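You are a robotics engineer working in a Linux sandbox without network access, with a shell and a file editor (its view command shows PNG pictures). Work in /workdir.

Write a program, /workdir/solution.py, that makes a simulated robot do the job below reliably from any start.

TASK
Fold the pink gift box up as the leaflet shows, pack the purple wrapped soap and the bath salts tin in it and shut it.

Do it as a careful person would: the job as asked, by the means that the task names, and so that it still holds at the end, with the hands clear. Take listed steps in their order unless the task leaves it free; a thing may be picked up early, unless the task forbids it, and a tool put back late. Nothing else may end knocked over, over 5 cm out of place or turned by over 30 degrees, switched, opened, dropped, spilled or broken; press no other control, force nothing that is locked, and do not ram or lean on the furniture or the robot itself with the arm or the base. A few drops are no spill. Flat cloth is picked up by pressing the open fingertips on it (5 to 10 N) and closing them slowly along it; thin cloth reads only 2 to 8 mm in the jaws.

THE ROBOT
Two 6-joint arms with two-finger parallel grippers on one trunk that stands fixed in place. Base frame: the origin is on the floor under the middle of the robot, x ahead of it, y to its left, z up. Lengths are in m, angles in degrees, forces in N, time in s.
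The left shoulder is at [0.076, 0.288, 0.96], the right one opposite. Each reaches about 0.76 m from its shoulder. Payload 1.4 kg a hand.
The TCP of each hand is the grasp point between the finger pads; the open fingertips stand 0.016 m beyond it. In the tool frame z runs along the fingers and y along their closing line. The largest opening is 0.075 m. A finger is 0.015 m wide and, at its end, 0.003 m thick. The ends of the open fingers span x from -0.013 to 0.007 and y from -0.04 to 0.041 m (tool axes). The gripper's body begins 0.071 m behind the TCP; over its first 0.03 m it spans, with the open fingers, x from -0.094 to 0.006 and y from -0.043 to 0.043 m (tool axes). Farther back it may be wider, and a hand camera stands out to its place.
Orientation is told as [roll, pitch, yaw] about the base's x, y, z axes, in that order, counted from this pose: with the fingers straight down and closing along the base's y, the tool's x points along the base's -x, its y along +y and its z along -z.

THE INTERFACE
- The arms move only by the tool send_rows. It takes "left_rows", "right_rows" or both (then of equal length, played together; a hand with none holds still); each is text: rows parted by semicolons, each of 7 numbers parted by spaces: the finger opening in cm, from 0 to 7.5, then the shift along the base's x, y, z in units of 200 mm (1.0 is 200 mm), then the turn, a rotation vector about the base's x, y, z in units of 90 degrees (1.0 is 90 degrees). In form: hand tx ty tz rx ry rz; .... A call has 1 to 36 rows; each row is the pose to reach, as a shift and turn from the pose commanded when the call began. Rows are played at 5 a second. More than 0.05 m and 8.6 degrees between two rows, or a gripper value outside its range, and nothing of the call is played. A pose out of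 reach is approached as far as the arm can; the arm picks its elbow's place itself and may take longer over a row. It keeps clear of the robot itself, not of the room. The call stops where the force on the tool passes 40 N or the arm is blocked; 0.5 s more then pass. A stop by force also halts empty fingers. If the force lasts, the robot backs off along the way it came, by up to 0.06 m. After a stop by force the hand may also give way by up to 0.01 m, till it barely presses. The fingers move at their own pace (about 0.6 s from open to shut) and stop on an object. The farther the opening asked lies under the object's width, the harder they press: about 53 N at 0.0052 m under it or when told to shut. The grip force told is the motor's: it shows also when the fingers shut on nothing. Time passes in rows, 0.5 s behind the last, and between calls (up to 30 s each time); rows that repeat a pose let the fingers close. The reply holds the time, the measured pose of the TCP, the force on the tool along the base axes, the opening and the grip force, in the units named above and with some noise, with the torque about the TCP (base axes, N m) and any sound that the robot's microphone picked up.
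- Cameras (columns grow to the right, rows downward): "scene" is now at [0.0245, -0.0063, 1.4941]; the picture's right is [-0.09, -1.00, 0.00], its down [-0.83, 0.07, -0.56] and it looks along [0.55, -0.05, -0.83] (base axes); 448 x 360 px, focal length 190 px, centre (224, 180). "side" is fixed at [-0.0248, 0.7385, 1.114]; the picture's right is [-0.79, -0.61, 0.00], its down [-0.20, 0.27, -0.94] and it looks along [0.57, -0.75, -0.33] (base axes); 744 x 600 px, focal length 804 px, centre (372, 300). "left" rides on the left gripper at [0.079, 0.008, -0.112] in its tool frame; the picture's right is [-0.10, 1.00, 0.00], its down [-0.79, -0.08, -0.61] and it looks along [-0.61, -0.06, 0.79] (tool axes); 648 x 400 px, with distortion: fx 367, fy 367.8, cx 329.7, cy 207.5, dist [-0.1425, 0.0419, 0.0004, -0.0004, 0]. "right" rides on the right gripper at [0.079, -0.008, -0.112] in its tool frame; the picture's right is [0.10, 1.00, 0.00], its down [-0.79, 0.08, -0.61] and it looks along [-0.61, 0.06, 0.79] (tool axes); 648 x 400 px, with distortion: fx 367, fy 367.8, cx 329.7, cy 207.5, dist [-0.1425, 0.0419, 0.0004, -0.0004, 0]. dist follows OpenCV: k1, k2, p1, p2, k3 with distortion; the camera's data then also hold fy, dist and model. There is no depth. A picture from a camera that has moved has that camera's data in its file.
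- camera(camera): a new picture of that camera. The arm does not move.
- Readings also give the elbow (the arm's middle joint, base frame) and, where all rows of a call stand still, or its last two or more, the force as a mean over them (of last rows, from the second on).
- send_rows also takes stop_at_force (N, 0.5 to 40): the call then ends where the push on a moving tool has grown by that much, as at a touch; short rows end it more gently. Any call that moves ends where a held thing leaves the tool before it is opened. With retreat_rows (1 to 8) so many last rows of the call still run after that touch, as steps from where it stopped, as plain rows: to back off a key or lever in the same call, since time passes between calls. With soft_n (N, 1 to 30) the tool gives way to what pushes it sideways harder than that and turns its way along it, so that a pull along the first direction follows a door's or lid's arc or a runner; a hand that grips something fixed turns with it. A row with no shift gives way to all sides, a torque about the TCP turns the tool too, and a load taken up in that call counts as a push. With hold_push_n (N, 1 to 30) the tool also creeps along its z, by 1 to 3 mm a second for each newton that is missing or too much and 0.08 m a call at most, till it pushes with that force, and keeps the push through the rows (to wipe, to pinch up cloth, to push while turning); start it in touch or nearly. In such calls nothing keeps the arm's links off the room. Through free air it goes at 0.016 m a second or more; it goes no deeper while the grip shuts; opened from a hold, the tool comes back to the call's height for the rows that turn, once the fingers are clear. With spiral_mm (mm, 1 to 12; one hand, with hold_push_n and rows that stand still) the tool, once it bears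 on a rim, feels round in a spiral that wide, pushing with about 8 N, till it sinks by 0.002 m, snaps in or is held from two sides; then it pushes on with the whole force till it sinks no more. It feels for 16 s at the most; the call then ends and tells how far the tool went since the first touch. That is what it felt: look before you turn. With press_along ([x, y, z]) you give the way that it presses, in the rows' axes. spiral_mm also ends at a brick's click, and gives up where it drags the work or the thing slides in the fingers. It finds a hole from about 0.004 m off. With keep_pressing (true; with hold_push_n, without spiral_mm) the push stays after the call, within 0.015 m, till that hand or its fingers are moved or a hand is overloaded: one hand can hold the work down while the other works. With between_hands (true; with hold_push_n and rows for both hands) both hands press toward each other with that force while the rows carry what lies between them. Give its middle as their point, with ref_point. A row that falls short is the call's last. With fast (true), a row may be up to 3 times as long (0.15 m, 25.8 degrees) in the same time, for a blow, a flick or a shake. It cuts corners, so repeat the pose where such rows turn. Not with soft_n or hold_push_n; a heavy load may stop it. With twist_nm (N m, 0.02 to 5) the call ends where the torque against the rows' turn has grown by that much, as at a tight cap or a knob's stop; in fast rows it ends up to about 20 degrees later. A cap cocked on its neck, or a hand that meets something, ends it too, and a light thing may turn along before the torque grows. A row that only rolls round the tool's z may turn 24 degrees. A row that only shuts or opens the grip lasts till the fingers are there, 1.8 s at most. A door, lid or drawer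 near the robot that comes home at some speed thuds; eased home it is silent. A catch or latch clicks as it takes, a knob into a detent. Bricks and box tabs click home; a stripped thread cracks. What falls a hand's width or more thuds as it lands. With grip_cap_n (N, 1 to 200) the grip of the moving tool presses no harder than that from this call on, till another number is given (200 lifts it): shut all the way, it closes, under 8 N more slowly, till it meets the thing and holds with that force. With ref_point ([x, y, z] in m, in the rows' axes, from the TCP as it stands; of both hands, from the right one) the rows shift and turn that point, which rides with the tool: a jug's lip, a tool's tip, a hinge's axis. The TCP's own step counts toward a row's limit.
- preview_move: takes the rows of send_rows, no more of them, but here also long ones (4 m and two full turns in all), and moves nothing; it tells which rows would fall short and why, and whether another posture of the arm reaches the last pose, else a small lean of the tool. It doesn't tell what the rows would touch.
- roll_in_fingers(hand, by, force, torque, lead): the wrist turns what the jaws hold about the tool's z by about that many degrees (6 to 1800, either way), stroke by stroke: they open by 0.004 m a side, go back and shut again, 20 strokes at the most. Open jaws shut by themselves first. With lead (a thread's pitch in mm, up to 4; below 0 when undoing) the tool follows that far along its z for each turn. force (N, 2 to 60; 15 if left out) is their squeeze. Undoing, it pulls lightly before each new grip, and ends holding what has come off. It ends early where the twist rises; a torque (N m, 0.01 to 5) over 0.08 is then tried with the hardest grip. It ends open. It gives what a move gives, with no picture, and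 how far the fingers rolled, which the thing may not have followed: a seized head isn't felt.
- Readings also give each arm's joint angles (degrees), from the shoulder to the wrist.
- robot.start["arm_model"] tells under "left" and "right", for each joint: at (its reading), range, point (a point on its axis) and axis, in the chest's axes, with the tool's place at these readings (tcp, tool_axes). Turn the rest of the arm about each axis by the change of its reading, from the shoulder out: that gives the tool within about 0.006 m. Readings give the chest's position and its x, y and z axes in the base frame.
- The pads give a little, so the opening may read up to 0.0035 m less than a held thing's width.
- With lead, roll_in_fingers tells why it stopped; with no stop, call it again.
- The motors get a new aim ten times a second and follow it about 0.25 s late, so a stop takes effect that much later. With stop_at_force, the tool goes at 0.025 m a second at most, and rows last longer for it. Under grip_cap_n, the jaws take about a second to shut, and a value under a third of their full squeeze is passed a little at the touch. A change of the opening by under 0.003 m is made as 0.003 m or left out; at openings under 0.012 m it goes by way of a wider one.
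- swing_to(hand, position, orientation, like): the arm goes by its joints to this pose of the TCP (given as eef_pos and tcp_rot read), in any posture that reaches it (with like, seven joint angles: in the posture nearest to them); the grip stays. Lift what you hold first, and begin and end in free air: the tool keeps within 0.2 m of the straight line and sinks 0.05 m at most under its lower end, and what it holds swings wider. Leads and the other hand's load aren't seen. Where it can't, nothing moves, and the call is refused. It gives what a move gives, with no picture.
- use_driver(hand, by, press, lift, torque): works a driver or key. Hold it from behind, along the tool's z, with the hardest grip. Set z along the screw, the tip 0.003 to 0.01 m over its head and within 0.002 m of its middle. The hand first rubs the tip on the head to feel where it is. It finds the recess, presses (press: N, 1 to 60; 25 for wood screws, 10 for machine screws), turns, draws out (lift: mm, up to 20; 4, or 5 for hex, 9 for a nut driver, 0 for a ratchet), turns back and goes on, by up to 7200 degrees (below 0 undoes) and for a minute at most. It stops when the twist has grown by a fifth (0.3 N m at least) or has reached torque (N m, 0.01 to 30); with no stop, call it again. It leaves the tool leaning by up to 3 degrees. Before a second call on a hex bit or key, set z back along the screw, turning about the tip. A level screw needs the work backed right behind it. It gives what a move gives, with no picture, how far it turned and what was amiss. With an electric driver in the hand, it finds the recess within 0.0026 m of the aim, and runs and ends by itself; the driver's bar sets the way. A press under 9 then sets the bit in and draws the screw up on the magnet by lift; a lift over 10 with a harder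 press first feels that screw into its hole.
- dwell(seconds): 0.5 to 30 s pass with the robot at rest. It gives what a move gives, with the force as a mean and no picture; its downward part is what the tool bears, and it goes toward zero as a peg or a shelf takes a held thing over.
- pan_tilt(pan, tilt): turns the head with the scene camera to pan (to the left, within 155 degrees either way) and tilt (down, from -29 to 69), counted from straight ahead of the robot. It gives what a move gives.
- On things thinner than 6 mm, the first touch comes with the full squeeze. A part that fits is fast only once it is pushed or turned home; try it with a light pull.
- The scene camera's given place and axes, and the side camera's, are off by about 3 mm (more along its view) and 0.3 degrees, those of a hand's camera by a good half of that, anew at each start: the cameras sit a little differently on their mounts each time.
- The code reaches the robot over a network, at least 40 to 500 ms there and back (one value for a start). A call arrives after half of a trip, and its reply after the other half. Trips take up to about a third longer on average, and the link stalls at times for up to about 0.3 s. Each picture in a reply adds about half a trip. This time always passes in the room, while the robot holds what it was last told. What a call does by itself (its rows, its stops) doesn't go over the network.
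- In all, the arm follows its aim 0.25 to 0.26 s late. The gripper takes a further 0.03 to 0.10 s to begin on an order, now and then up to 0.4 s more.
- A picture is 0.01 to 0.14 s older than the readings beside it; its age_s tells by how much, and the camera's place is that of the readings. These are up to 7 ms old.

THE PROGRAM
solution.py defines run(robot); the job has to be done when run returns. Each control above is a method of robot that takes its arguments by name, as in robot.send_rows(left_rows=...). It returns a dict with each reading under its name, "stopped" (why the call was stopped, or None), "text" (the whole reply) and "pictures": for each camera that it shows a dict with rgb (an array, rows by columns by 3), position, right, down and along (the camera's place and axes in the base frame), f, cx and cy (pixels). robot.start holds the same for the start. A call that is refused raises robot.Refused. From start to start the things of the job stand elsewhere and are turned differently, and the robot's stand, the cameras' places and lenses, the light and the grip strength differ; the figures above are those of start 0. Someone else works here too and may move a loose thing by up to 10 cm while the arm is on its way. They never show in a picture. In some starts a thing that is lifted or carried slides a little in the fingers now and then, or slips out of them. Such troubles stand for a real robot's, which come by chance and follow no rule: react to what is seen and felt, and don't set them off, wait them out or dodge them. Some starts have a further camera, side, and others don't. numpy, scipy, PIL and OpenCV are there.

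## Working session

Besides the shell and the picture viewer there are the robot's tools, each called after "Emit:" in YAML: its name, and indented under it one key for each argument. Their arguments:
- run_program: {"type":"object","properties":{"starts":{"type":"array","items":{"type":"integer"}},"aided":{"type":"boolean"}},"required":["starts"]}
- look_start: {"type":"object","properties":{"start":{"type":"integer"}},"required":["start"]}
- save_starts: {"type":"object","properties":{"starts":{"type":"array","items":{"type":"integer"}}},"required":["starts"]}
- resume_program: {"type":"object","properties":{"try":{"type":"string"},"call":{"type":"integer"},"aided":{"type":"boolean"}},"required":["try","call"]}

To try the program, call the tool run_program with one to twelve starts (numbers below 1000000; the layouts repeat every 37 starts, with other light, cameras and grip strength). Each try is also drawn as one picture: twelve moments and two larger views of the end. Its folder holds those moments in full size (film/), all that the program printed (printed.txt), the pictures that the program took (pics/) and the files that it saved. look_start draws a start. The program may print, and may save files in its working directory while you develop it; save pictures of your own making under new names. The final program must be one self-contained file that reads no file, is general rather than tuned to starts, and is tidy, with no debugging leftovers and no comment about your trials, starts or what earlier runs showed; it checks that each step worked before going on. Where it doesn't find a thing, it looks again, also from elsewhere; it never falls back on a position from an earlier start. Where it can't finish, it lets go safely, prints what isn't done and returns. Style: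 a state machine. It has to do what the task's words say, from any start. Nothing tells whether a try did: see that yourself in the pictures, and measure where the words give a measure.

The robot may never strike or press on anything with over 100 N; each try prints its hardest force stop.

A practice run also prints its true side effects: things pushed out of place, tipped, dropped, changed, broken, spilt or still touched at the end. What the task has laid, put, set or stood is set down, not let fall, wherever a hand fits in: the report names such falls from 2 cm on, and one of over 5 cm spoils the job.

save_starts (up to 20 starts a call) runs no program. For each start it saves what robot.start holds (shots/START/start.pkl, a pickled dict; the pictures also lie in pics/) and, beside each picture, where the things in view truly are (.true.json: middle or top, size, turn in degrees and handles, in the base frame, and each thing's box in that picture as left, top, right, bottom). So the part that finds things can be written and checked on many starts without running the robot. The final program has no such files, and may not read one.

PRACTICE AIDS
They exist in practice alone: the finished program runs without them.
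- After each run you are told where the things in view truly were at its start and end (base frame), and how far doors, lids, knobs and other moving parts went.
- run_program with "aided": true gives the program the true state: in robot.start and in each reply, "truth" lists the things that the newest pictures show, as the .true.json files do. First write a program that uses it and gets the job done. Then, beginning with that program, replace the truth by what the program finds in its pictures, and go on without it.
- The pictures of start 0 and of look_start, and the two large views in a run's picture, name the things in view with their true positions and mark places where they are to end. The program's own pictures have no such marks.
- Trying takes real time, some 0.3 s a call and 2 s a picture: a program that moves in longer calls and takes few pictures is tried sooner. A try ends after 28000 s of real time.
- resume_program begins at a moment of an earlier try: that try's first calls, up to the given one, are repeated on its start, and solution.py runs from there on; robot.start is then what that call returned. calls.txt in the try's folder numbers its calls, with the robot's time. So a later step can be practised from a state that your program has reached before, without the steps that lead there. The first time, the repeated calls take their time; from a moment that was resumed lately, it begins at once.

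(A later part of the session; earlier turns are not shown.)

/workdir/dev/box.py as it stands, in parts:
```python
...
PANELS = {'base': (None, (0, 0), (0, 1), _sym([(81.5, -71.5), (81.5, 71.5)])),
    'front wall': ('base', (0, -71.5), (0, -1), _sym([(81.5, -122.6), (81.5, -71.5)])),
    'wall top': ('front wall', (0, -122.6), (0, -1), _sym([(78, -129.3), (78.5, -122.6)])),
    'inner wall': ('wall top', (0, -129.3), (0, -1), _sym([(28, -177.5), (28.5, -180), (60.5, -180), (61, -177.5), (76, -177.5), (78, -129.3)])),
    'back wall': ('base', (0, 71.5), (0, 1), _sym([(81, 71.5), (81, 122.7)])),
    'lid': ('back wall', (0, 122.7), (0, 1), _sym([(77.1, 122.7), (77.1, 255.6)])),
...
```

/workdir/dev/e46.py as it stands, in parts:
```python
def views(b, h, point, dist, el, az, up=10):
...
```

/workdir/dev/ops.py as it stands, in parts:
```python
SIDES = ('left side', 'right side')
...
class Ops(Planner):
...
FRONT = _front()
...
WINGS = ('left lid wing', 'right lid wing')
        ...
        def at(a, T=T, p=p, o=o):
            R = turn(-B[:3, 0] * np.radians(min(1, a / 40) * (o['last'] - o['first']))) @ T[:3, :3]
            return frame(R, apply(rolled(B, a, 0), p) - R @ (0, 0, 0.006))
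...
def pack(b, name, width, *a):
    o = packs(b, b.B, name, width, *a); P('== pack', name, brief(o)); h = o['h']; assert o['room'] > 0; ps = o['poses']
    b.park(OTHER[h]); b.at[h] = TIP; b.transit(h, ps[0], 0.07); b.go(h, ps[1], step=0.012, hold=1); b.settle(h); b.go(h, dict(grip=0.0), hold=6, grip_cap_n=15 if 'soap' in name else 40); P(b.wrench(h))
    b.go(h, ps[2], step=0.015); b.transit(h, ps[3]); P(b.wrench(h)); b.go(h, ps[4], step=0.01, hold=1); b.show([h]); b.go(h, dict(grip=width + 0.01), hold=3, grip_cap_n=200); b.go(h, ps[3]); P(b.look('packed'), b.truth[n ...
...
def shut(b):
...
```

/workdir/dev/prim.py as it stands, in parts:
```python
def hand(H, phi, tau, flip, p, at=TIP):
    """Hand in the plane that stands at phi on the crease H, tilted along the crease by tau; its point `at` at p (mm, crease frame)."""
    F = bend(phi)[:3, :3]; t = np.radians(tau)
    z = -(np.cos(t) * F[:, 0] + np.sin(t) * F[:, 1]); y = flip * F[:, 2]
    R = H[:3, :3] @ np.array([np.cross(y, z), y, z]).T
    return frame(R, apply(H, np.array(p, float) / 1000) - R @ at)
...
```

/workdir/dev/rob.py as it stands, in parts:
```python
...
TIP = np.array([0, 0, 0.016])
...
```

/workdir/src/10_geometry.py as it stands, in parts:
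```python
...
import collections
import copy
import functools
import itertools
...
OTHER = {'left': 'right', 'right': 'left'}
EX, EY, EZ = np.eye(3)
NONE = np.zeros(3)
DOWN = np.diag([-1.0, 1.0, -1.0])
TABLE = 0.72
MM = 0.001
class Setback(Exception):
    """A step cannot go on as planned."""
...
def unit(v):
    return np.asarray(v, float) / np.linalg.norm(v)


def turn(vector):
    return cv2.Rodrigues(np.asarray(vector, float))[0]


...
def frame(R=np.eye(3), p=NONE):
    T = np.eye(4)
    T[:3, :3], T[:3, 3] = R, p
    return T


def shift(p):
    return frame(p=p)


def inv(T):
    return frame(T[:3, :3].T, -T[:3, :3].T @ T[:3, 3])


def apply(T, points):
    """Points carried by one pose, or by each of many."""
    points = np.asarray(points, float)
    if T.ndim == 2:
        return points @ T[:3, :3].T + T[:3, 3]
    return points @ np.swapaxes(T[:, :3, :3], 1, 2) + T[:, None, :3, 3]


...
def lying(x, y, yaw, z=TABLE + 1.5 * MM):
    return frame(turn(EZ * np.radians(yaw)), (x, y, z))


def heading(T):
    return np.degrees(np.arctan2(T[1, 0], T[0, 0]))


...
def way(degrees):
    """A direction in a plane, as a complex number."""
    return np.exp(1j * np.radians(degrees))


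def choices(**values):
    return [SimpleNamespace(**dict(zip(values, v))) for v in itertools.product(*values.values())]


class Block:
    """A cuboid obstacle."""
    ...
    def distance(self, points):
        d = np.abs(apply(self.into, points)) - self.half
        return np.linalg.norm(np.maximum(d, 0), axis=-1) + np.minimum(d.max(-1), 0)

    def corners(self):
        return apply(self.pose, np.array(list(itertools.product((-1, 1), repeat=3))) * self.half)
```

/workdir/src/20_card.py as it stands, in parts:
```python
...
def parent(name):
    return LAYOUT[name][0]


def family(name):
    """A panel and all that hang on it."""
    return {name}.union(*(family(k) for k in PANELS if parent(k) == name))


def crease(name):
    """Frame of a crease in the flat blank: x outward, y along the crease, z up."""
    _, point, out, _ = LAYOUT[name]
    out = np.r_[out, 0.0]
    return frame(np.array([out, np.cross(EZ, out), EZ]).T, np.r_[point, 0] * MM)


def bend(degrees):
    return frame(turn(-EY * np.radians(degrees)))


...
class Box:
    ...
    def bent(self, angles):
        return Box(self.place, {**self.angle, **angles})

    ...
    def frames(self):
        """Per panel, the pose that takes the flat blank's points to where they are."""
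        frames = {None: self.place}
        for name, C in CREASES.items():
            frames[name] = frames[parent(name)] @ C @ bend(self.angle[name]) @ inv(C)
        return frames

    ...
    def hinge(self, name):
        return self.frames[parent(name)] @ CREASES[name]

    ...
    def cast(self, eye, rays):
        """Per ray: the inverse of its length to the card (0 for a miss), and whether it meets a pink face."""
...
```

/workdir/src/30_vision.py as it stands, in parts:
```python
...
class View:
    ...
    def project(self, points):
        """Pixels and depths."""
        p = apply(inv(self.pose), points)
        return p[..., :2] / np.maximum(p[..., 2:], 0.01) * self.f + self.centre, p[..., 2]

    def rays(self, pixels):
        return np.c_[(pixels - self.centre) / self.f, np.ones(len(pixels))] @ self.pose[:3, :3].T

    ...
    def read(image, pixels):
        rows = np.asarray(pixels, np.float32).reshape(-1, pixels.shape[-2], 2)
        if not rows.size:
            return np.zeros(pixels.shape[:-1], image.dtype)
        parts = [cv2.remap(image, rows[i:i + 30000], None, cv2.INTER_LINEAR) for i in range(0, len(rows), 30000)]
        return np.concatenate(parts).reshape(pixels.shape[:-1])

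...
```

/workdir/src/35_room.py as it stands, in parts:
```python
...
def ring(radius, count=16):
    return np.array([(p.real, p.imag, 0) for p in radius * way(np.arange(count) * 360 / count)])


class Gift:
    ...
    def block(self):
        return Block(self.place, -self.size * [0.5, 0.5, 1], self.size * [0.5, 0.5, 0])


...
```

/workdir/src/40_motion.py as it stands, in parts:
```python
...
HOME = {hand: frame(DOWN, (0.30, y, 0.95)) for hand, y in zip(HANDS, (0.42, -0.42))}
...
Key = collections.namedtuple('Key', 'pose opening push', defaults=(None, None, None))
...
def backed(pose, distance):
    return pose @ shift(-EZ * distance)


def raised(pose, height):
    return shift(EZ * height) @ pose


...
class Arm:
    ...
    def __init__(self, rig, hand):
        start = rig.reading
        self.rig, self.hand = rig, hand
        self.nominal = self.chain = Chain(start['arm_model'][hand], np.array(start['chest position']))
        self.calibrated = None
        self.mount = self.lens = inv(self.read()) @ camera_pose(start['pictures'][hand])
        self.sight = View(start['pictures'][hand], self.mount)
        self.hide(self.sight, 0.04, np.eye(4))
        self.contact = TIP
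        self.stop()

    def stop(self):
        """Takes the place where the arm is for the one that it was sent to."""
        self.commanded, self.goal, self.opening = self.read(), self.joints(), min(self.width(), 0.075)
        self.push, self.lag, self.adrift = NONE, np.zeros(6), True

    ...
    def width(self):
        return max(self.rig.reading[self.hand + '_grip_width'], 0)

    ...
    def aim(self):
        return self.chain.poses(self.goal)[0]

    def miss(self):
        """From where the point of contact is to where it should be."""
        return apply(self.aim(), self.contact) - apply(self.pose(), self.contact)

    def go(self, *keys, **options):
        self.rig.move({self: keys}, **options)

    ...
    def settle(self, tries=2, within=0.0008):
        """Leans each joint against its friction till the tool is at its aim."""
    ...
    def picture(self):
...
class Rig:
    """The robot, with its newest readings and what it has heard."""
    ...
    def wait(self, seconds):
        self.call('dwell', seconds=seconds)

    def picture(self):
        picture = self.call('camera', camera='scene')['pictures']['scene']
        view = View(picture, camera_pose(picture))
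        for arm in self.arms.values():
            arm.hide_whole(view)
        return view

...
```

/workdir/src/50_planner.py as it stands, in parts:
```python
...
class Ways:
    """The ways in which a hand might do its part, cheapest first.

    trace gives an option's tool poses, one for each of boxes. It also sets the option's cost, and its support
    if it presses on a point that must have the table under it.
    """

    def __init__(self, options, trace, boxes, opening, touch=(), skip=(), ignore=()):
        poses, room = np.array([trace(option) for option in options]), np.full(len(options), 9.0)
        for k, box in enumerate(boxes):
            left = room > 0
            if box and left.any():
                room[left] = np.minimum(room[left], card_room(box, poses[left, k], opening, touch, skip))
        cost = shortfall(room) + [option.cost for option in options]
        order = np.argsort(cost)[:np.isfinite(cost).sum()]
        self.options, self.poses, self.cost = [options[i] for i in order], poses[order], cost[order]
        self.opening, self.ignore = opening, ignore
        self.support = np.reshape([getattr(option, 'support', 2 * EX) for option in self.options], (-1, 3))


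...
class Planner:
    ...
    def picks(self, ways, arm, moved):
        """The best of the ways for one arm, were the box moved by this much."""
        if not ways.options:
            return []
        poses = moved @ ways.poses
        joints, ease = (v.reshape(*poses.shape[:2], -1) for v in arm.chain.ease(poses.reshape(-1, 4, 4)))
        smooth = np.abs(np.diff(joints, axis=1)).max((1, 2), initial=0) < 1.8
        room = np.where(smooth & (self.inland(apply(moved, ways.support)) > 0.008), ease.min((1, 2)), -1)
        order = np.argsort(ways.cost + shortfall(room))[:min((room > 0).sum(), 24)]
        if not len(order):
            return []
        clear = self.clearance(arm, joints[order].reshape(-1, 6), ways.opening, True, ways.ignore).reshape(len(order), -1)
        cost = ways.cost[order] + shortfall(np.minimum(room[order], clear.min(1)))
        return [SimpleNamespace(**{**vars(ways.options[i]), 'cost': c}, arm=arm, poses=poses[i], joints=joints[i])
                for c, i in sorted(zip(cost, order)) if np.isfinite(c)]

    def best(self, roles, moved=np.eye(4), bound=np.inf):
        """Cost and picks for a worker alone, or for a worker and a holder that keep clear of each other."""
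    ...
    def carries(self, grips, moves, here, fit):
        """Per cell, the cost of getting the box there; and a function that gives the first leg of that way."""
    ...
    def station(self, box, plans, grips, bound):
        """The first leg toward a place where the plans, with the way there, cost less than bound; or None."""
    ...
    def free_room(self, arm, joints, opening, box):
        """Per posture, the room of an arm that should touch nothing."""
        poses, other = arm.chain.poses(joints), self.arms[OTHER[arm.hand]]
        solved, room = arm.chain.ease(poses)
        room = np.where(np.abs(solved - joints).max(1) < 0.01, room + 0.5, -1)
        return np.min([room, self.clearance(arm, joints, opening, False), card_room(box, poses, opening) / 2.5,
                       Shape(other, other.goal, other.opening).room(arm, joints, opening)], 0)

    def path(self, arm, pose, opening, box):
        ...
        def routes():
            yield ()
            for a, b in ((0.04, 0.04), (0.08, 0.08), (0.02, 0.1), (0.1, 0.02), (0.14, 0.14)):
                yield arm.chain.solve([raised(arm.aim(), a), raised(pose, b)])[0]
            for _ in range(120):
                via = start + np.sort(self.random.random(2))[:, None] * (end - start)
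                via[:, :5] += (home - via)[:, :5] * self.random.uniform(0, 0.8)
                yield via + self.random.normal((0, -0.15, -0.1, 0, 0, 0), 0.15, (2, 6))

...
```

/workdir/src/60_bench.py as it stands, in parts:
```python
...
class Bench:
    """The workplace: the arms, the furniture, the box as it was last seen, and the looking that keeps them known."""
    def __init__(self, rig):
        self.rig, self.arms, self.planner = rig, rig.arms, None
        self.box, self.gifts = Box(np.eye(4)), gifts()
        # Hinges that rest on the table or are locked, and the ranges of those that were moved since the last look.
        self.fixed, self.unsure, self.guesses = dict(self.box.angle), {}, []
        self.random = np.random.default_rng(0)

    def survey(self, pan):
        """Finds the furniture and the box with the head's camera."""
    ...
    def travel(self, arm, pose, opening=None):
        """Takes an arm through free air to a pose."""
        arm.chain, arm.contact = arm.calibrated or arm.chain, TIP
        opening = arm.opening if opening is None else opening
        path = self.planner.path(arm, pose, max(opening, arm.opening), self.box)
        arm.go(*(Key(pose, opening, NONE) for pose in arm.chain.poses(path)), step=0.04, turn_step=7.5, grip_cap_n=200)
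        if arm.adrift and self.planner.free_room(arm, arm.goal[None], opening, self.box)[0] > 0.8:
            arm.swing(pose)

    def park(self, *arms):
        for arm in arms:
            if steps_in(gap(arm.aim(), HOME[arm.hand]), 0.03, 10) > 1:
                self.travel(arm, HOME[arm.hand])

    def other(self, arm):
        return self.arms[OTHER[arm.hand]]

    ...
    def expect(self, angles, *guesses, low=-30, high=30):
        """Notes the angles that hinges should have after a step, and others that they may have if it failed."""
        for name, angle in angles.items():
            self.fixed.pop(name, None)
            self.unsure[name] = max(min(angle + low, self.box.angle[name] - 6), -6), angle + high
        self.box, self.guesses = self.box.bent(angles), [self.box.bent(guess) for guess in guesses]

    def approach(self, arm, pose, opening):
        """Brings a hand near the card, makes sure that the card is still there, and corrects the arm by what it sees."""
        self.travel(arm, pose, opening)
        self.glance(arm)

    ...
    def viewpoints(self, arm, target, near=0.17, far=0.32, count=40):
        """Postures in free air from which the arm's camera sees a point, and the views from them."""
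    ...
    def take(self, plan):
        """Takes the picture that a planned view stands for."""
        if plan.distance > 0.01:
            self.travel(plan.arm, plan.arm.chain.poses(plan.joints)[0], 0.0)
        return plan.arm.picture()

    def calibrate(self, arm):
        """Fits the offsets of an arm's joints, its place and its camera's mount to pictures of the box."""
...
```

```bash
cd /workdir; wc -l src/*.py; tail -5 src/60_bench.py; python3 -c "exec(open('dev/lib.py').read()); print('ok')"
```

```text
  132 src/10_geometry.py
  120 src/15_arm.py
  152 src/20_card.py
  191 src/30_vision.py
   89 src/35_room.py
  207 src/40_motion.py
  211 src/50_planner.py
  197 src/60_bench.py
 1299 total
    joints, prior = np.array([fit.views[0].joints for fit in fits]), np.repeat([0.05, 0.05, 0.002, 0.005, 0.012, 0.015], 3)
    unmodelled = np.diag(np.repeat([0.0008, 0.003], 3) ** 2)
    weights = np.array([np.linalg.inv(np.linalg.cholesky(fit.covariance[OWN:, OWN:] + unmodelled)) for fit in fits])
    values = least_squares(lambda x: np.r_[misfits(x).ravel(), x / prior], values, loss='soft_l1', f_scale=2, x_scale=prior).x
    return values, np.sqrt(np.mean(misfits(values) ** 2, 1))
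ok
```

```bash
cd /workdir; cat > src/70_skills.py <<'E'
# ---------------------------------------------------------------- holding and moving the box
# A skill gives plans: the ways of its worker and its holder, then those of later steps that should suit the same place.
# An option o has a flip (which finger is the inner one), a tilt along its crease and a place y (mm) on it.

FLIPS = (1, -1)
TILTS = (-30, -15, 0, 15, 30)


def astride(H, o, plane, point, at=TIP):
    """The tool in a plane that stands on the crease H, with its point at on point (mm outward + 1j mm upward)."""
    F, tilt = bend(plane)[:3, :3], way(o.tilt)
    z, y = -(tilt.real * F[:, 0] + tilt.imag * F[:, 1]), o.flip * F[:, 2]
    R = H[:3, :3] @ np.array([np.cross(y, z), y, z]).T
    return frame(R, apply(H, np.array([point.real, o.y, point.imag]) * MM) - R @ at)


def inner_tip(o, opening):
    return TIP + EY * o.flip * opening / 2


def tip_at(R, point):
    return frame(R, point - R @ TIP)


@functools.cache
def postures():
    return [(lean, turn(np.radians(lean) * np.array([d.real, d.imag, 0])) @ turn(EZ * roll) @ DOWN)
            for lean in (0, 14, 28, 40, 52) for d in way(np.arange(16 if lean else 1) * 22.5) for roll in np.arange(12) * np.pi / 6]


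def fingertip_options():
    """Orientations, in the box's frame, for pushing with the shut fingertips."""
    return [SimpleNamespace(R=R, cost=lean / 300) for lean, R in postures()]


def side_options(sides, places, tilts=(-40, -20, 0, 20, 40)):
    """Grips on side walls. Places and tilts count toward the lid."""
    options = choices(side=sides, flip=FLIPS, tilt=tilts, y=places)
    for o in options:
        o.cost, rearward = abs(o.tilt) / 200, CREASES[o.side][1, 1]
        o.tilt, o.y = o.tilt * rearward, o.y * rearward
    return options


def on_side(box, o):
    return astride(box.hinge(o.side), o, box.angle[o.side], 30 * way(box.angle[o.side]))


def side_ways(options, boxes):
    """Ways to grip a side and keep it while the box passes through these states."""
    def trace(o):
        poses = [on_side(box, o) for box in boxes]
        o.support = apply(poses[0], TIP)
        return [backed(poses[0], 0.045), *poses]

    return Ways(options, trace, [boxes[0], *boxes], 0.026, touch=SIDES)


def take_hold(bench, o, pose_on, opening=0.028):
    bench.approach(o.arm, backed(pose_on(bench.box, o), 0.045), opening)
    o.arm.go(pose_on(bench.box, o), step=0.012, hold=1)
    o.arm.settle(1, 0.0015)
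    o.arm.go(Key(opening=0.0), hold=3)


def let_go(arm, opening=0.022):
    arm.go(Key(opening=opening, push=NONE), hold=2)
    arm.go(backed(arm.aim(), 0.05), step=0.015)


def servo(rig, goals, trims, rounds=3, within=0.003):
    """Moves arms to their keys, and trims their pushes till their fingertips are there."""
    for _ in range(rounds):
        rig.move({arm: [key._replace(push=key.push + trims[arm])] for arm, key in goals.items()}, step=0.004)
        if max(np.linalg.norm(arm.miss()) for arm in goals) < within:
            break
        for arm in goals:
            trims[arm] = np.clip(trims[arm] + arm.miss() * [120, 120, 300], -4, 4)


class Carry:
    """Slides the box over the table, by a side wall or, while it is flat, under the open fingertips."""

    @staticmethod
    def pressing(box, o):
        R = box.place[:3, :3] @ turn(EZ * np.radians(o.roll)) @ turn(EY * np.radians(o.lean)) @ DOWN
        return tip_at(R, box.point(0, 0, 1.5))

    def grips(self, box):
        sides = [name for name in SIDES if box.angle[name] > 60]
        if sides:
            return side_ways(side_options(sides, (0,)), [box])

        def trace(o):
            o.side, o.cost, o.support = None, abs(o.lean) / 150, box.point(0, 0, 0)
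            return [self.pressing(box, o)]

        return Ways(choices(roll=range(0, 360, 30), lean=(-40, -20, 0, 20, 40)), trace, [box], 0.075, touch=('base',))

    def do(self, bench, o):
        arm = o.arm
        if o.side:
            take_hold(bench, o, on_side)
            pose = arm.aim()
            arm.go(*(raised(move @ pose, 0.003) for move in o.moves), o.moves[-1] @ pose, step=0.015, turn_step=3.5, carrying=True)
            let_go(arm)
        else:
            bench.approach(arm, raised(self.pressing(bench.box, o), 0.06), 0.075)
            pose = self.pressing(bench.box, o)
            arm.go(raised(pose, 0.01), step=0.015)
            arm.go(pose, Key(push=-9 * EZ), step=0.004)
            drags = np.diff([apply(move @ pose, TIP) for move in o.moves], axis=0)
            arm.go(*(Key(move @ pose, push=-9 * EZ + 3 * drag / (np.linalg.norm(drag) + 0.003))
                     for move, drag in zip(o.moves[1:], drags)), step=0.012, turn_step=2.5, hold=1)
            bench.box = bench.box.at(shift(-arm.miss() * [1, 1, 0]) @ bench.box.place)
            arm.go(Key(arm.pose(), push=-4 * EZ), Key(push=NONE), raised(arm.pose(), 0.07), step=0.015)
        bench.box = bench.box.at(o.moves[-1] @ bench.box.place)


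# ---------------------------------------------------------------- folding

class Stroke:
    """Pins the card with one fingertip and bends a flap up and over with the other.

    A flap springs back by about half, so each stroke takes it further than the last.
    """
    # Length of the flap, places along it, and how far it must go over in order to rest where it should.
    FLAPS = {'side': (51.2, (-40, 0, 40), 137), 'wing': (43.4, (-12, 0, 12), 166), 'flap': (42.4, (-20, 0, 20), 108)}
    PATIENCE = 10

    def __init__(self, name):
        self.name, self.label = name, f'fold the {name}'
        self.length, self.places, self.top = self.FLAPS[name.split()[-1]]

    def behind(self, start):
        """How far behind the crease the pin stands (mm)."""
        return min(52, 67.5 - self.length * way(start).real)

    def path(self, start, most):
        """The flap's angle, the hand's lean and its opening (mm). The flap's edge sticks to the pad till it stands upright."""
        def edge(angle):
            return (self.length - 1.5j) * way(angle) + self.behind(start) - 1.5j

        def sticking(angle):
            return np.degrees(np.angle(edge(angle)) - np.arcsin(min(1, bite / abs(edge(angle)))))

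        bite, top, path = (edge(start) * way(2.4)).imag, self.top, []
        slides = sticking(90) < 25
        if not slides:
            top = max(angle for angle in np.arange(start, 25 if start < 3 else 96) if sticking(angle) <= most)
        for angle in np.linspace(start, top, int((top - start) / 5) + 2):
            lean = max(sticking(min(angle, 90)), min(most, angle - 80)) if slides else sticking(angle)
            opening = (edge(angle) * way(-lean)).real
            if angle > 100 and opening < 7:
                break
            if angle > 90 + lean:
                opening = (self.behind(start) * way(angle).imag + 1.5 + 1.5 * way(angle).real) / way(angle - lean).imag
            path.append((angle, lean, opening))
        return path

    def pinned(self, box, o, lean, opening, height=0):
        point = -self.behind(box.angle[self.name]) + (1.5 + height) * 1j
        return astride(box.hinge(self.name), o, 90 + lean, point, inner_tip(o, opening * MM))

    def ways(self, box):
        start = box.angle[self.name]
        paths = {most: self.path(start, most) for most in (28, 35, 42)}
        reach = max(path[-1][0] for path in paths.values())

        def trace(o):
            path = paths[o.most]
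            o.cost = abs(o.tilt) / 100 + abs(o.y) / 500 + abs(o.most - 35) / 140 + (reach - path[-1][0]) / 25
            o.support = apply(box.hinge(self.name), np.array([-self.behind(start), o.y, 0]) * MM)
            return [self.pinned(box, o, *path[0][1:], 30 + self.length * way(start).imag),
                    *(self.pinned(box, o, *path[i][1:]) for i in (0, len(path) // 2, -1))]

        return Ways(choices(flip=FLIPS, tilt=TILTS, y=self.places, most=paths), trace, [box] * 4, 0.07,
                    skip=family(self.name) | {parent(self.name)})

    def plans(self, bench):
        box = bench.box
        return [[self.ways(box)]] + [[self.ways(box.bent({self.name: 45}))]] * (box.angle[self.name] < 35)

    def do(self, bench, o):
        arm, start = o.arm, bench.box.angle[self.name]
        _, lean, opening = self.path(start, o.most)[0]
        wide = min(74.5, opening + 7)
        bench.approach(arm, self.pinned(bench.box, o, lean, wide, 30 + self.length * way(start).imag), wide * MM)
        box = bench.box
        path, pinned = self.path(box.angle[self.name], o.most), functools.partial(self.pinned, box, o)
        (_, lean, opening), (top, last_lean, last_opening) = path[0], path[-1]
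        squeeze = 8 if top < 96 else 0
        bench.expect({self.name: top * (0.45 if squeeze else 0.57)}, high=25)
        arm.go(pinned(lean, wide, 8), step=0.015, hold=1)
        arm.settle()
        arm.contact = inner_tip(o, 0.024)
        arm.go(pinned(lean, wide), Key(push=-18 * EZ), step=0.004)
        arm.go(Key(pinned(lean, opening), (opening - squeeze) * MM), hold=4, grip_cap_n=12 if squeeze else 200)
        arm.contact = inner_tip(o, np.mean(path, 0)[2] * MM)
        arm.go(*(Key(pinned(lean, opening), (opening - squeeze) * MM) for _, lean, opening in path[1:]), step=0.02, turn_step=8, hold=2)
        if not squeeze:
            bench.rig.wait(15)
        back = np.linspace((last_lean, last_opening), (min(last_lean, 12), 74), 9)[1:]
        arm.go(*(Key(pinned(lean, opening), opening * MM) for lean, opening in back), Key(push=NONE),
               raised(pinned(*back[-1]), 0.07), grip_cap_n=200)


class Ear:
    """One hand holds the opposite side while the other turns an ear in."""
    PATIENCE = 4

    def __init__(self, name, top):
        self.name, self.top, self.label = name, top, f'fold the {name}'

    def on_ear(self, box, o, angle=None):
        angle = box.angle[self.name] if angle is None else angle
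        return astride(box.hinge(self.name), o, angle, 38 * way(angle))

    def plans(self, bench):
        box, up = bench.box, np.sign(bench.box.hinge(self.name)[2, 1])
        angles = np.linspace(box.angle[self.name], self.top, 6)

        def trace(o):
            o.cost = abs(o.tilt * up - 85) / 100
            poses = [self.on_ear(box, o, angle) for angle in angles]
            return [backed(poses[0], 0.045), *poses]

        worker = Ways(choices(flip=FLIPS, tilt=up * np.array([55, 65, 75, 85, 95, 105, 115]), y=[3 * up]), trace, [box] * 7, 0.02,
                      skip=(self.name, parent(self.name)))
        opposite = [side for side in SIDES if side != parent(self.name)]
        return [[worker, side_ways(side_options(opposite, (-25, 0, 20)), [box])]]

    def do(self, bench, o, holder):
        take_hold(bench, holder, on_side)
        take_hold(bench, o, self.on_ear, 0.024)
        box, rest = bench.box, 0.55 * self.top
        bench.expect({self.name: rest}, high=20)
        o.arm.go(*(self.on_ear(box, o, angle) for angle in np.linspace(box.angle[self.name], self.top, 30)[1:]), hold=1)
        bench.rig.wait(15)
        o.arm.go(*(self.on_ear(box, o, angle) for angle in np.linspace(self.top, rest, 12)[1:]))
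        let_go(o.arm, 0.02)
        let_go(holder.arm)


class RollFront:
    """Raises the front wall and rolls it over the ears, in one sweep of a fingertip."""
    label, PATIENCE = 'roll the front wall in', 4
    ROLLED = dict(zip(FRONT, (90, 73, 105)))

    def __init__(self):
        # The inner fingertip's place (mm), the hand's plane, its opening (mm) and its push, all round the front crease.
        self.under = [(135 + 40j, 55, 0, 0), (115 + 14j, 55, 0, 0), (88 + 8j, 55, 0, 0)]
        self.up = [((90 - 3j) * way(a), 55 + 35 * max(0, a - 30) / 60, 0, 2.2j * way(a)) for a in range(15, 91, 15)]
        self.over = [(51.1j + 6.7 * way(90 + a / 2) + (36 - 3j) * way(90 + a), 90, opening, 5j * way(90 + a))
                     for a, opening in zip(range(15, 151, 15), (20, 40, 55, 55, 55, 55, 55, 51, 43, 33))]

    @staticmethod
    def key(H, o, point, plane, opening, push):
        pose = astride(H, o, plane, point, inner_tip(o, (opening + 3) * MM))
        return Key(pose, opening * MM, H[:3, :3] @ [np.real(push), 0, np.imag(push)])

    def plans(self, bench):
        box = bench.box
        sweep = [self.under[0], self.under[2], self.up[2], self.up[5], self.over[3], self.over[6], (-10 + 16j, 90, 7, 0)]

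        def trace(o):
            o.cost = abs(o.tilt) / 100 + abs(o.y) / 200
            return [self.key(box.hinge('front wall'), o, *step).pose for step in sweep]

        worker = Ways(choices(flip=FLIPS, tilt=TILTS, y=(-30, -15, 0, 15, 30)), trace, [box] * len(sweep), 0.045,
                      skip=(*FRONT, *FRONT_EARS, 'base'))
        upright = box.bent(dict.fromkeys(SIDES, 89))
        states = [box, upright.bent({'base': 10}), upright.bent({**dict.fromkeys(FRONT_EARS, 90), 'front wall': 90, 'wall top': 90, 'inner wall': 0})]
        return [[worker, side_ways(side_options(SIDES, (0, 10, 20)), states)]]

    def do(self, bench, o, holder):
        arm, other = o.arm, holder.arm
        take_hold(bench, holder, on_side)
        bench.box = bench.box.bent({holder.side: 89})
        other.go(Key(on_side(bench.box, holder), push=-2 * EZ), step=0.005)
        bench.approach(arm, self.key(bench.box.hinge('front wall'), o, 150 + 60j, 55, 0, 0).pose, 0.0)
        box, level, held = bench.box, other.aim(), other.pose()
        bench.expect({**self.ROLLED, **dict.fromkeys(FRONT_EARS + SIDES, 88)}, dict(zip(FRONT, (51, 46, 61))), dict(zip(FRONT, (45, 5, 5))),
                     dict.fromkeys(FRONT, 0), low=-10, high=10)

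        def keys(steps):
            moved = other.pose() @ inv(held) @ box.place
            H = box.at(lying(*moved[:2, 3], heading(moved))).hinge('front wall')
            return [self.key(H, o, *step) for step in steps]

        under = keys(self.under)
        other.go(box.bent({'base': 10}).frames['base'] @ inv(box.frames['base']) @ level, turn_step=3, hold=1)
        arm.go(*under, step=0.012)
        other.go(level, Key(push=-10 * EZ), turn_step=3)
        arm.go(*keys(self.up), step=0.008)
        arm.go(*keys(self.over[:6]), step=0.008, hold=1)
        down = 5
        for point, plane, opening, _ in self.over[6:]:
            for _ in range(5):
                arm.go(*keys([(point, plane, opening, -1j * down)]), step=0.008, hold=1)
                if arm.miss()[2] > -0.004:
                    break
                down = min(down + 3, 18)
            down = min(down, 8)
        arm.go(*keys([(-10 + 16j, 90, 7, -4j)]), step=0.004)
        arm.go(Key(opening=0.0, push=NONE), hold=4)
        let_go(arm, 0.03)
        let_go(other)
        moved = other.pose() @ shift(EZ * 0.05) @ inv(held) @ box.place
        bench.box = bench.box.at(lying(*moved[:2, 3], heading(moved)))


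class LockFront:
    """Squeezes the rolled wall till its tabs find their slots, then presses them home."""
    label, PATIENCE = 'click the front wall home', 5

    @staticmethod
    def pose(box, o, point):
        return astride(box.hinge('front wall'), o, 90, point)

    def plans(self, bench):
        def trace(o):
            o.cost, o.support = abs(o.tilt) / 50, bench.box.point(0, -67, 0)
            return [self.pose(bench.box, o, -4 + height * 1j) for height in (90, 55, 12)]

        return [[Ways(choices(flip=FLIPS, tilt=TILTS, y=[0]), trace, [bench.box] * 3, 0.03, skip=FRONT + FRONT_EARS)]]

    def do(self, bench, o):
        arm, rig = o.arm, bench.rig
        bench.approach(arm, self.pose(bench.box, o, -4 + 90j), 0.036)
        pose, rig.heard = functools.partial(self.pose, bench.box, o), ''
        bench.expect(dict.fromkeys(FRONT, 90), RollFront.ROLLED, dict(zip(FRONT, (51, 46, 61))), low=-20, high=20)
        arm.go(pose(-4 + 60j), pose(-4 + 12j), step=0.012, hold=1)
        arm.settle()
        for force in (15, 25):
            arm.go(Key(opening=0.0), hold=8, grip_cap_n=force)
            arm.go(Key(push=-10 * EZ), hold=2)
            arm.go(Key(push=NONE), Key(opening=0.024), hold=2)
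        arm.go(pose(-4 + 70j), Key(opening=0.0), hold=3, step=0.015, grip_cap_n=200)
        arm.go(pose(-5 + 60j), hold=1)
        arm.settle()
        arm.go(pose(-5 + 54j), step=0.003)
        for force in (10, 18, 26):
            arm.go(Key(push=-force * EZ), hold=2)
        arm.go(Key(push=NONE), pose(-5 + 100j))
        bench.clicks += rig.heard.count('click')


class RaiseBack:
    """Folds the back wall up by pinning the lid and tipping the rest over onto it. The lid stays flat for its own folds."""
    label, PATIENCE = 'fold the back wall up', 4

    @staticmethod
    def tipped(box, angle):
        return box.bent({'base': angle, 'back wall': 0, 'lid': 0})

    def pushing(self, box, o, angle, off=0):
        R = box.place[:3, :3] @ turn(-EX * np.radians(0.4 * angle)) @ o.R
        return tip_at(R, self.tipped(box, angle).behind('front wall', 0, -107.5, off))

    @staticmethod
    def pinning(box, o, height=0):
        return tip_at(box.place[:3, :3] @ o.R, box.point(0, 200, 1.5 + height, 'lid'))

    def plans(self, bench):
        box = bench.box
        angles = np.linspace(box.angle['base'] + box.angle['back wall'], 90, 5)

        def pin(o):
            o.support = box.point(0, 200, 0)
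            return [self.pinning(box, o, 60), self.pinning(self.tipped(box, 90), o)]

        worker = Ways(fingertip_options(), lambda o: [self.pushing(box, o, angles[0], 25), *(self.pushing(box, o, a) for a in angles)],
                      [self.tipped(box, a) for a in (angles[0], *angles)], 0.0, touch=FRONT)
        return [[worker, Ways(fingertip_options()[::2], pin, [box, self.tipped(box, 90)], 0.0, touch=('lid',))]]

    def do(self, bench, o, holder):
        arm, other = o.arm, holder.arm
        bench.approach(other, self.pinning(bench.box, holder, 60), 0.0)
        box = bench.box
        start = box.angle['base'] + box.angle['back wall']
        states = [box.bent({'back wall': box.angle['back wall'] * t, 'lid': box.angle['lid'] * t}) for t in (1, 0.7, 0.4, 0)]
        other.go(self.pinning(box, holder, 8), step=0.02)
        other.go(*(self.pinning(state, holder) for state in states), Key(push=-15 * EZ), step=0.005)
        bench.box = self.tipped(box, start)
        bench.approach(arm, self.pushing(box, o, start, 25), 0.0)
        box = bench.box
        bench.fixed['back wall'] = 0
        bench.expect({'base': 50, 'lid': 1}, {'base': 0, 'back wall': 40, 'lid': 3}, low=-20, high=20)

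        def key(angle):
            return Key(self.pushing(box, o, angle), push=self.tipped(box, angle).frames['base'][:3, 1] * (1 + 5 * angle / 90))

        arm.go(*(key(angle) for angle in np.linspace(start, 90, 10)), step=0.01)
        servo(bench.rig, {arm: key(91)}, {arm: NONE}, 5)
        bench.rig.wait(25)
        arm.go(*(Key(self.pushing(box, o, angle), push=NONE) for angle in (80, 65, 50, 40)), self.pushing(box, o, 40, 30), step=0.01)
        other.go(Key(push=NONE), self.pinning(box, holder, 60), step=0.02)


class SetDown:
    """Stands the tipped box on its base again."""
    label, PATIENCE = 'stand the box on its base', 3

    @staticmethod
    def states(box, count):
        return [box.bent({'base': box.angle['base'] * (1 - t), 'back wall': box.angle['base'] * t}) for t in np.linspace(0, 1, count)]

    def plans(self, bench):
        return [[side_ways(side_options(SIDES, (-20, 0), (-45, -35, -25, -15)), self.states(bench.box, 3))]]

    def do(self, bench, o):
        take_hold(bench, o, on_side)
        states = self.states(bench.box, 8)
        bench.fixed['base'], bench.box = 0, states[-1]
        bench.expect({name: bench.box.angle[name] for name in ('back wall', 'lid')}, states[0].angle, low=-20, high=10)
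        o.arm.go(*(on_side(state, o) for state in states[1:]), turn_step=3, hold=1)
        let_go(o.arm)
E
cat > src/75_pack.py <<'E'
# ---------------------------------------------------------------- packing and shutting

class Pack:
    """Lifts a gift and sets it down in its half of the box."""
    PATIENCE = 5

    def __init__(self, gift):
        self.gift, self.label = gift, f'pack the {gift.name}'

    def grip(self, o):
        """The tool's pose on the gift, and the gift's place in the tool once the pads have squared it up."""
        gift, level = self.gift, turn(EZ * np.radians(o.roll))
        R = turn(EY * np.radians(o.lean)) @ DOWN
        canted = gift.place[:3, :3] @ level @ turn(EX * np.radians(o.cant))
        deep = gift.size[2] - 0.004 - gift.size[1] / 2 * abs(way(o.cant).imag) - 0.005 * abs(way(o.lean).imag)
        pose = tip_at(canted @ R, gift.place[:3, 3] - EZ * deep)
        return pose, inv(pose) @ frame(canted, gift.place[:3, 3])

    def takes(self, bench):
        gift = self.gift

        def trace(o):
            pose, o.cost = self.grip(o)[0], abs(o.cant) / 40 + abs(o.lean) / 150
            return [raised(backed(pose, 0.02), 0.04), pose]

        options = choices(roll=range(0, 360, 20 if gift.round else 180), lean=(0, -12, 12, -25, 25, -38, 38),
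                          cant=(0,) if gift.round else (0, -6, 6, -12, 12))
        touch = ('base',) if bench.holds(gift) else ()
        ways = Ways(options, trace, [bench.box] * 2, 0.068, touch, ignore=('tray', gift.name))
        return [o for arm in bench.arms.values() for o in bench.planner.picks(ways, arm, np.eye(4))]

    def setting(self, box, o):
        spot = np.array([o.half * (36 if self.gift.round else 31), 5, 2.5]) * MM + EZ * self.gift.size[2]
        return box.place @ frame(turn(EZ * np.radians(o.end)), spot) @ inv(self.grip(o)[1])

    def ways(self, bench):
        halves = [-np.sign(apply(inv(bench.box.place), gift.place[:3, 3])[0]) for gift in bench.packed] or (1, -1)
        options = [SimpleNamespace(roll=o.roll, lean=o.lean, cant=o.cant, cost=o.cost, hand=o.arm.hand, half=half, end=end)
                   for o in self.takes(bench) for half in halves for end in ((0, 180) if self.gift.round else (90, -90))]

        def trace(o):
            pose = self.setting(bench.box, o)
            o.support = apply(pose, TIP)
            return [raised(pose, 0.062), pose]

        return Ways(options, trace, [bench.box] * 2, self.gift.size[1] + 0.01, touch=('base',))

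    def plans(self, bench):
        return [[self.ways(bench)], *Shut().plans(bench)]

    def do(self, bench, o):
        arm, gift = o.arm, self.gift
        bench.approach(arm, raised(self.setting(bench.box, o), 0.08), 0.068)
        seen_at_box = arm.chain
        bench.planner.things.pop(gift.name, None)
        bench.travel(arm, raised(backed(self.grip(o)[0], 0.02), 0.04))
        before, found = gift.place, gift.find([arm.picture()], gift.place[:3, 3], 0.02)
        if found is None or np.linalg.norm(found[:3, 3] - before[:3, 3]) > 0.015:
            gift.place = None
            raise Setback(f'the {gift.name} is not where it was')
        change = 0 if gift.round else (heading(found) - heading(before) + 90) % 180 - 90
        gift.place = lying(*found[:2, 3], heading(before) + change, found[2, 3])
        (pose, held), bench.hunted = self.grip(o), gift
        arm.go(backed(pose, 0.02), pose, step=0.012, hold=1)
        arm.settle()
        arm.go(Key(opening=0.0), hold=7, grip_cap_n=gift.force)
        if not -0.006 < arm.width() - gift.size[1] < 0.009:
            raise Setback(f'the {gift.name} is not in the fingers')
        arm.load = apply(held, Block(np.eye(4), -gift.size * [0.5, 0.5, 1], gift.size * [0.5, 0.5, 0]).corners())
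        arm.go(raised(pose, 0.03), step=0.012, carrying=True)
        pose = self.setting(bench.box, o)
        bench.travel(arm, raised(pose, 0.062))
        arm.chain = seen_at_box
        arm.go(raised(pose, 0.05), pose, step=0.01, hold=1, carrying=True)
        arm.go(Key(push=-2 * EZ), hold=1, carrying=True)
        arm.load, gift.place = None, pose @ held
        arm.go(Key(opening=gift.size[1] + 0.01, push=NONE), hold=3, grip_cap_n=200)
        arm.go(raised(pose, 0.08), step=0.015)


class Pull:
    """Hooks a gift that is too far off to be gripped, and draws it nearer."""
    PATIENCE = 3

    def __init__(self, gift):
        self.gift, self.label = gift, f'draw the {gift.name} nearer'

    def poses(self, o):
        place = self.gift.place @ frame(turn(EZ * np.radians(o.roll)))
        R = place[:3, :3] @ turn(EX * np.radians(o.lean)) @ turn(EZ * o.flip * np.pi / 2) @ DOWN
        return [tip_at(R, apply(place, np.array([0, y, z]) * MM)) for y, z in ((42, 30), (42, -11), (-30, -11), (-20, 30))]

    def plans(self, bench):
        def trace(o):
            o.cost = o.lean / 150
            return self.poses(o)

        away = [roll for roll in (0, 180) if self.gift.place[:2, 1] @ self.gift.place[:2, 3] * way(roll).real > 0]
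        return [[Ways(choices(roll=away, flip=FLIPS, lean=(10, 20, 30, 40, 50)), trace, [bench.box] * 4, 0.045, ignore=('tray', self.gift.name))]]

    def do(self, bench, o):
        poses, bench.hunted = self.poses(o), self.gift
        bench.travel(o.arm, poses[0], 0.045)
        o.arm.go(*poses[1:], step=0.008)


class Shut:
    """One hand swings the lid over, while the other keeps the box from sliding and then tucks the flap in."""
    label, PATIENCE = 'shut the lid', 6
    # Angles of the back wall and the lid, the place on the lid that is pushed (mm), and the hand's lean.
    SWING = [(72, 18, 110, 35), (84, 28, 92, 35), (90, 40, 72, 35), (90, 52, 65, 35), (90, 63, 64, 35),
             (90, 72, 65, 30), (90, 80, 66, 26), (90, 90, 66, 21)]

    @staticmethod
    def state(box, wall, lid, flap=None):
        return box.bent({'back wall': wall, 'lid': lid, 'flap': box.angle['flap'] if flap is None else flap})

    def swing(self, box):
        """States of the box, with the place of the leading fingertip and the lean of its hand."""
        wall, lid = box.angle['back wall'], box.angle['lid']
        if lid > 25:
            first = [(box, box.behind('lid', 0, 190, off), 35) for off in (45, 12, -2)]
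        else:
            half = self.state(box, max(wall, (wall + 72) / 2), max(lid, (lid + 18) / 2))
            first = [(state, state.point(0, 255.6, -1.5, 'lid') + box.place[:3, :3] @ [0, off, -0.015], 35)
                     for state, off in ((box, 0.04), (box, 0.01), (half, 0.008))]
        states = [self.state(box, max(w, wall), max(a, min(lid, 63))) for w, a, _, _ in self.SWING]
        return first + [(state, state.behind('lid', 0, 122.7 + (y if lid <= 25 else min(y, 67)), -2), lean)
                        for state, (_, _, y, lean) in zip(states, self.SWING)]

    @staticmethod
    def pushing(box, o, point, lean):
        H = box.hinge('back wall')
        x, _, z = apply(inv(H), point) / MM
        return astride(H, o, 90 - lean, x + 1j * z, inner_tip(o, 0.078))

    def tuck(self, box):
        """States of the box, with the place of the shut fingertips."""
        over, on_flap = self.state(box, 90, 63), [self.state(box, 90, *angles) for angles in ((63,), (63, 85), (63, 114), (72, 110))]
        return ([(box, box.point(0, -100, 60))] + [(over, box.point(0, y, z)) for y, z in ((-77, 42), (-112, 55), (-110, 105))]
                + [(state, state.behind('flap', 0, 284.6, off)) for state, off in zip(on_flap, (6, 0, 0, 0))])

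    def plans(self, bench):
        box = bench.box
        swing, tuck = self.swing(box), self.tuck(box)
        swing = swing[:8:-1] + swing[:9]

        def trace(o):
            o.cost, o.support = abs(o.tilt) / 150, box.point(0, 0, 0)
            return [self.pushing(box, o, point, lean) for _, point, lean in swing]

        holder = Ways(choices(flip=FLIPS, tilt=TILTS, y=[0]), trace, [state for state, _, _ in swing], 0.075,
                      skip=(*BACK_EARS, 'back wall', 'lid', 'flap'))
        worker = Ways(fingertip_options(), lambda o: [tip_at(box.place[:3, :3] @ o.R, point) for _, point in tuck],
                      [state for state, _ in tuck], 0.0, touch=('flap', *FRONT))
        return [[worker, holder]]

    def do(self, bench, o, holder):
        arm, other, rig = o.arm, holder.arm, bench.rig
        R = bench.box.place[:3, :3] @ o.R
        bench.approach(arm, tip_at(R, self.tuck(bench.box)[0][1]), 0.0)
        bench.approach(other, self.pushing(bench.box, holder, *self.swing(bench.box)[0][1:]), 0.075)
        box = bench.box
        swing = [self.pushing(box, holder, point, lean) for _, point, lean in self.swing(box)]
        tuck, back, rest = [tip_at(R, point) for _, point in self.tuck(box)], box.place[:3, 1], box.angle['flap']
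        bench.expect({'back wall': 89, 'lid': 91, 'flap': 87}, {'back wall': 52, 'lid': 45, 'flap': rest},
                     {'back wall': 85, 'lid': 65, 'flap': rest}, low=-15, high=8)
        arm.go(tuck[1], step=0.01)
        other.contact = inner_tip(holder, 0.075)
        other.go(swing[1], step=0.01)
        pushes = ((0.5, 0), (1, 0), (1.5, 0), (2, 0.5), (1.5, 1), (1, 1.5))
        other.go(*(Key(pose, push=-back * a - EZ * b) for pose, (a, b) in zip(swing[2:], pushes)), Key(push=-1.5 * EZ), step=0.008, hold=1)
        arm.go(*tuck[2:5], step=0.012)
        other.contact, trims = inner_tip(holder, -0.075), {arm: NONE, other: NONE}
        for lid, flap, pose in [(63, angle, swing[7]) for angle in np.linspace(rest, 114, 5)[1:]] + [(72, 112, swing[8])]:
            state = self.state(box, 90, lid, flap)
            push = state.frames['flap'][:3, 2] * 0.1 * (flap - rest)
            servo(rig, {arm: Key(tip_at(R, state.behind('flap', 0, 284.6)), push=push),
                        other: Key(pose, push=-back * (0.5 + 0.8 * push @ back) - 1.5 * EZ)}, trims)
        other.contact = inner_tip(holder, 0.075)
        other.go(Key(swing[9], push=other.push - 6 * EZ), step=0.004, hold=1)
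        rig.move({arm: [Key(push=NONE), shift(-0.03 * back) @ arm.aim()], other: [Key(push=-back - 6 * EZ), Key()]}, step=0.01)
        other.go(Key(swing[10], push=-back - 4 * EZ), step=0.004, hold=2)
        rig.wait(30)
        other.go(Key(push=NONE), backed(other.aim(), 0.05), step=0.01)
E
cat > src/80_job.py <<'E'
# ---------------------------------------------------------------- the state machine

class Job:
    """Each state is a method that returns the next state."""

    def __init__(self, robot):
        self.bench = Bench(Rig(robot))
        self.tries, self.met = collections.Counter(), set()
        self.skills, self.skill, self.picks, self.leg = [], None, None, None
        self.legs = self.setbacks = self.surveys = 0

    def run(self):
        state = self.start
        while state:
            try:
                state = state()
            except Setback as setback:
                print(f'Setback: {setback}')
                self.setbacks += 1
                state = self.give_up if self.setbacks > 30 else self.survey if state in (self.start, self.survey, self.look) else self.recover

    def start(self):
        for arm in self.bench.arms.values():
            arm.swing(HOME[arm.hand])
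        return self.survey

    def survey(self):
        bench = self.bench
        self.surveys += 1
        if self.surveys > 8:
            return self.give_up
        if bench.planner:
            bench.clear_hands()
        bench.survey((4, -12, 18)[(self.surveys - 1) % 3])
        if not any(arm.calibrated for arm in bench.arms.values()):
            bench.calibrate(bench.arms['left' if bench.box.place[1, 3] > 0 else 'right'])
        return self.look

    def look(self):
        self.bench.look()
        if self.bench.hunted:
            self.bench.find(self.bench.hunted)
        return self.choose

    def folded(self, name, good, enough, patience):
        """Whether a fold will do: it should rest at good, but after some tries or once it has done so, enough is enough."""
        angle = self.bench.box.angle[name]
        if angle >= good or angle >= enough and (name in self.met or self.tries[f'fold the {name}'] >= patience):
            self.met.add(name)
            return True
        return False

    def open_steps(self):
        """The skills that would further the first step of the leaflet that is not done."""
        bench, angle = self.bench, self.bench.box.angle
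        if not bench.locked():
            if angle['front wall'] > 80 and angle['wall top'] + angle['inner wall'] > 150:
                return [LockFront()]
            return ([Stroke(name) for name in SIDES if not self.folded(name, 76, 55, 6)]
                    or [Ear(name, 108) for name in FRONT_EARS if not self.folded(name, 48, 38, 2)]
                    + [Ear(name, 160) for name in BACK_EARS if not self.folded(name, 83, 62, 2)]
                    or [RollFront()])
        on_lid = ([Stroke(name) for name in WINGS if not self.folded(name, 87, 80, 7)]
                  or [Stroke('flap')] * (not self.folded('flap', 50, 40, 6)))
        if on_lid:
            return on_lid if angle['base'] > 25 else [RaiseBack()]
        if angle['base'] > 10:
            return [SetDown()]
        loose = [gift for gift in bench.gifts if gift not in bench.packed]
        for gift in loose:
            if gift.place is None:
                bench.find(gift)
        if loose:
            packs = [Pack(gift) for gift in loose]
            return [pack for pack in packs if any(o.cost < 0.9 for o in pack.takes(bench))][:1] or [Pull(loose[0])]
        return [] if angle['back wall'] > 80 and angle['lid'] > 82 else [Shut()]

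    def choose(self):
        bench = self.bench
        self.skills = self.open_steps()
        if not self.skills:
            return self.finish
        skills = [skill for skill in self.skills if self.tries[skill.label] < skill.PATIENCE]
        if not skills:
            return self.give_up
        skills = [skill for skill in skills if self.skill and skill.label == self.skill.label] or skills
        rated = []
        for skill in skills:
            plans = skill.plans(bench)
            bests = [bench.planner.best(roles) for roles in plans]
            rated.append((sum(min(cost, 9) for cost, _ in bests), bests[0][1], skill, plans))
        rated.sort(key=lambda entry: entry[0])
        cost, self.picks, self.skill, plans = rated[0]
        if cost > 0.5 * sum(map(len, plans)) and not isinstance(self.skill, Pull) and self.legs < (2 if self.picks else 6):
            grips = Carry().grips(bench.box)
            for later, (cost, _, skill, plans) in enumerate(rated):
                self.leg = bench.planner.station(bench.box, plans, grips, min(cost, 6) - 0.1) if not (later and self.picks) else None
                if self.leg:
                    self.skill = skill
                    return self.carry
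        if not self.picks:
            self.tries[self.skill.label] += 1
            raise Setback(f'no way to {self.skill.label}')
        return self.work

    def prepare(self, arms):
        """Calibrates the arms that are new to the work and parks the idle one. Tells whether the plan still holds."""
        new = [arm for arm in arms if not arm.calibrated]
        for arm in new:
            self.bench.calibrate(arm)
        self.bench.park(*(arm for arm in self.bench.arms.values() if arm is not arms[-1]))
        return not new

    def carry(self):
        if not self.prepare([self.leg.arm]):
            return self.choose
        self.legs += 1
        Carry().do(self.bench, self.leg)
        return self.look

    def work(self):
        if not self.prepare([o.arm for o in self.picks]):
            return self.choose
        self.legs = 0
        self.tries[self.skill.label] += 1
        self.skill.do(self.bench, *self.picks)
        return self.look

    def recover(self):
        self.bench.release()
        return self.look

    def finish(self):
        self.bench.clear_hands()
        self.bench.rig.wait(20)
        self.bench.look()
        if self.open_steps():
            return self.choose
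        self.bench.clear_hands()
        print('The box is folded, packed and shut.')

    def give_up(self):
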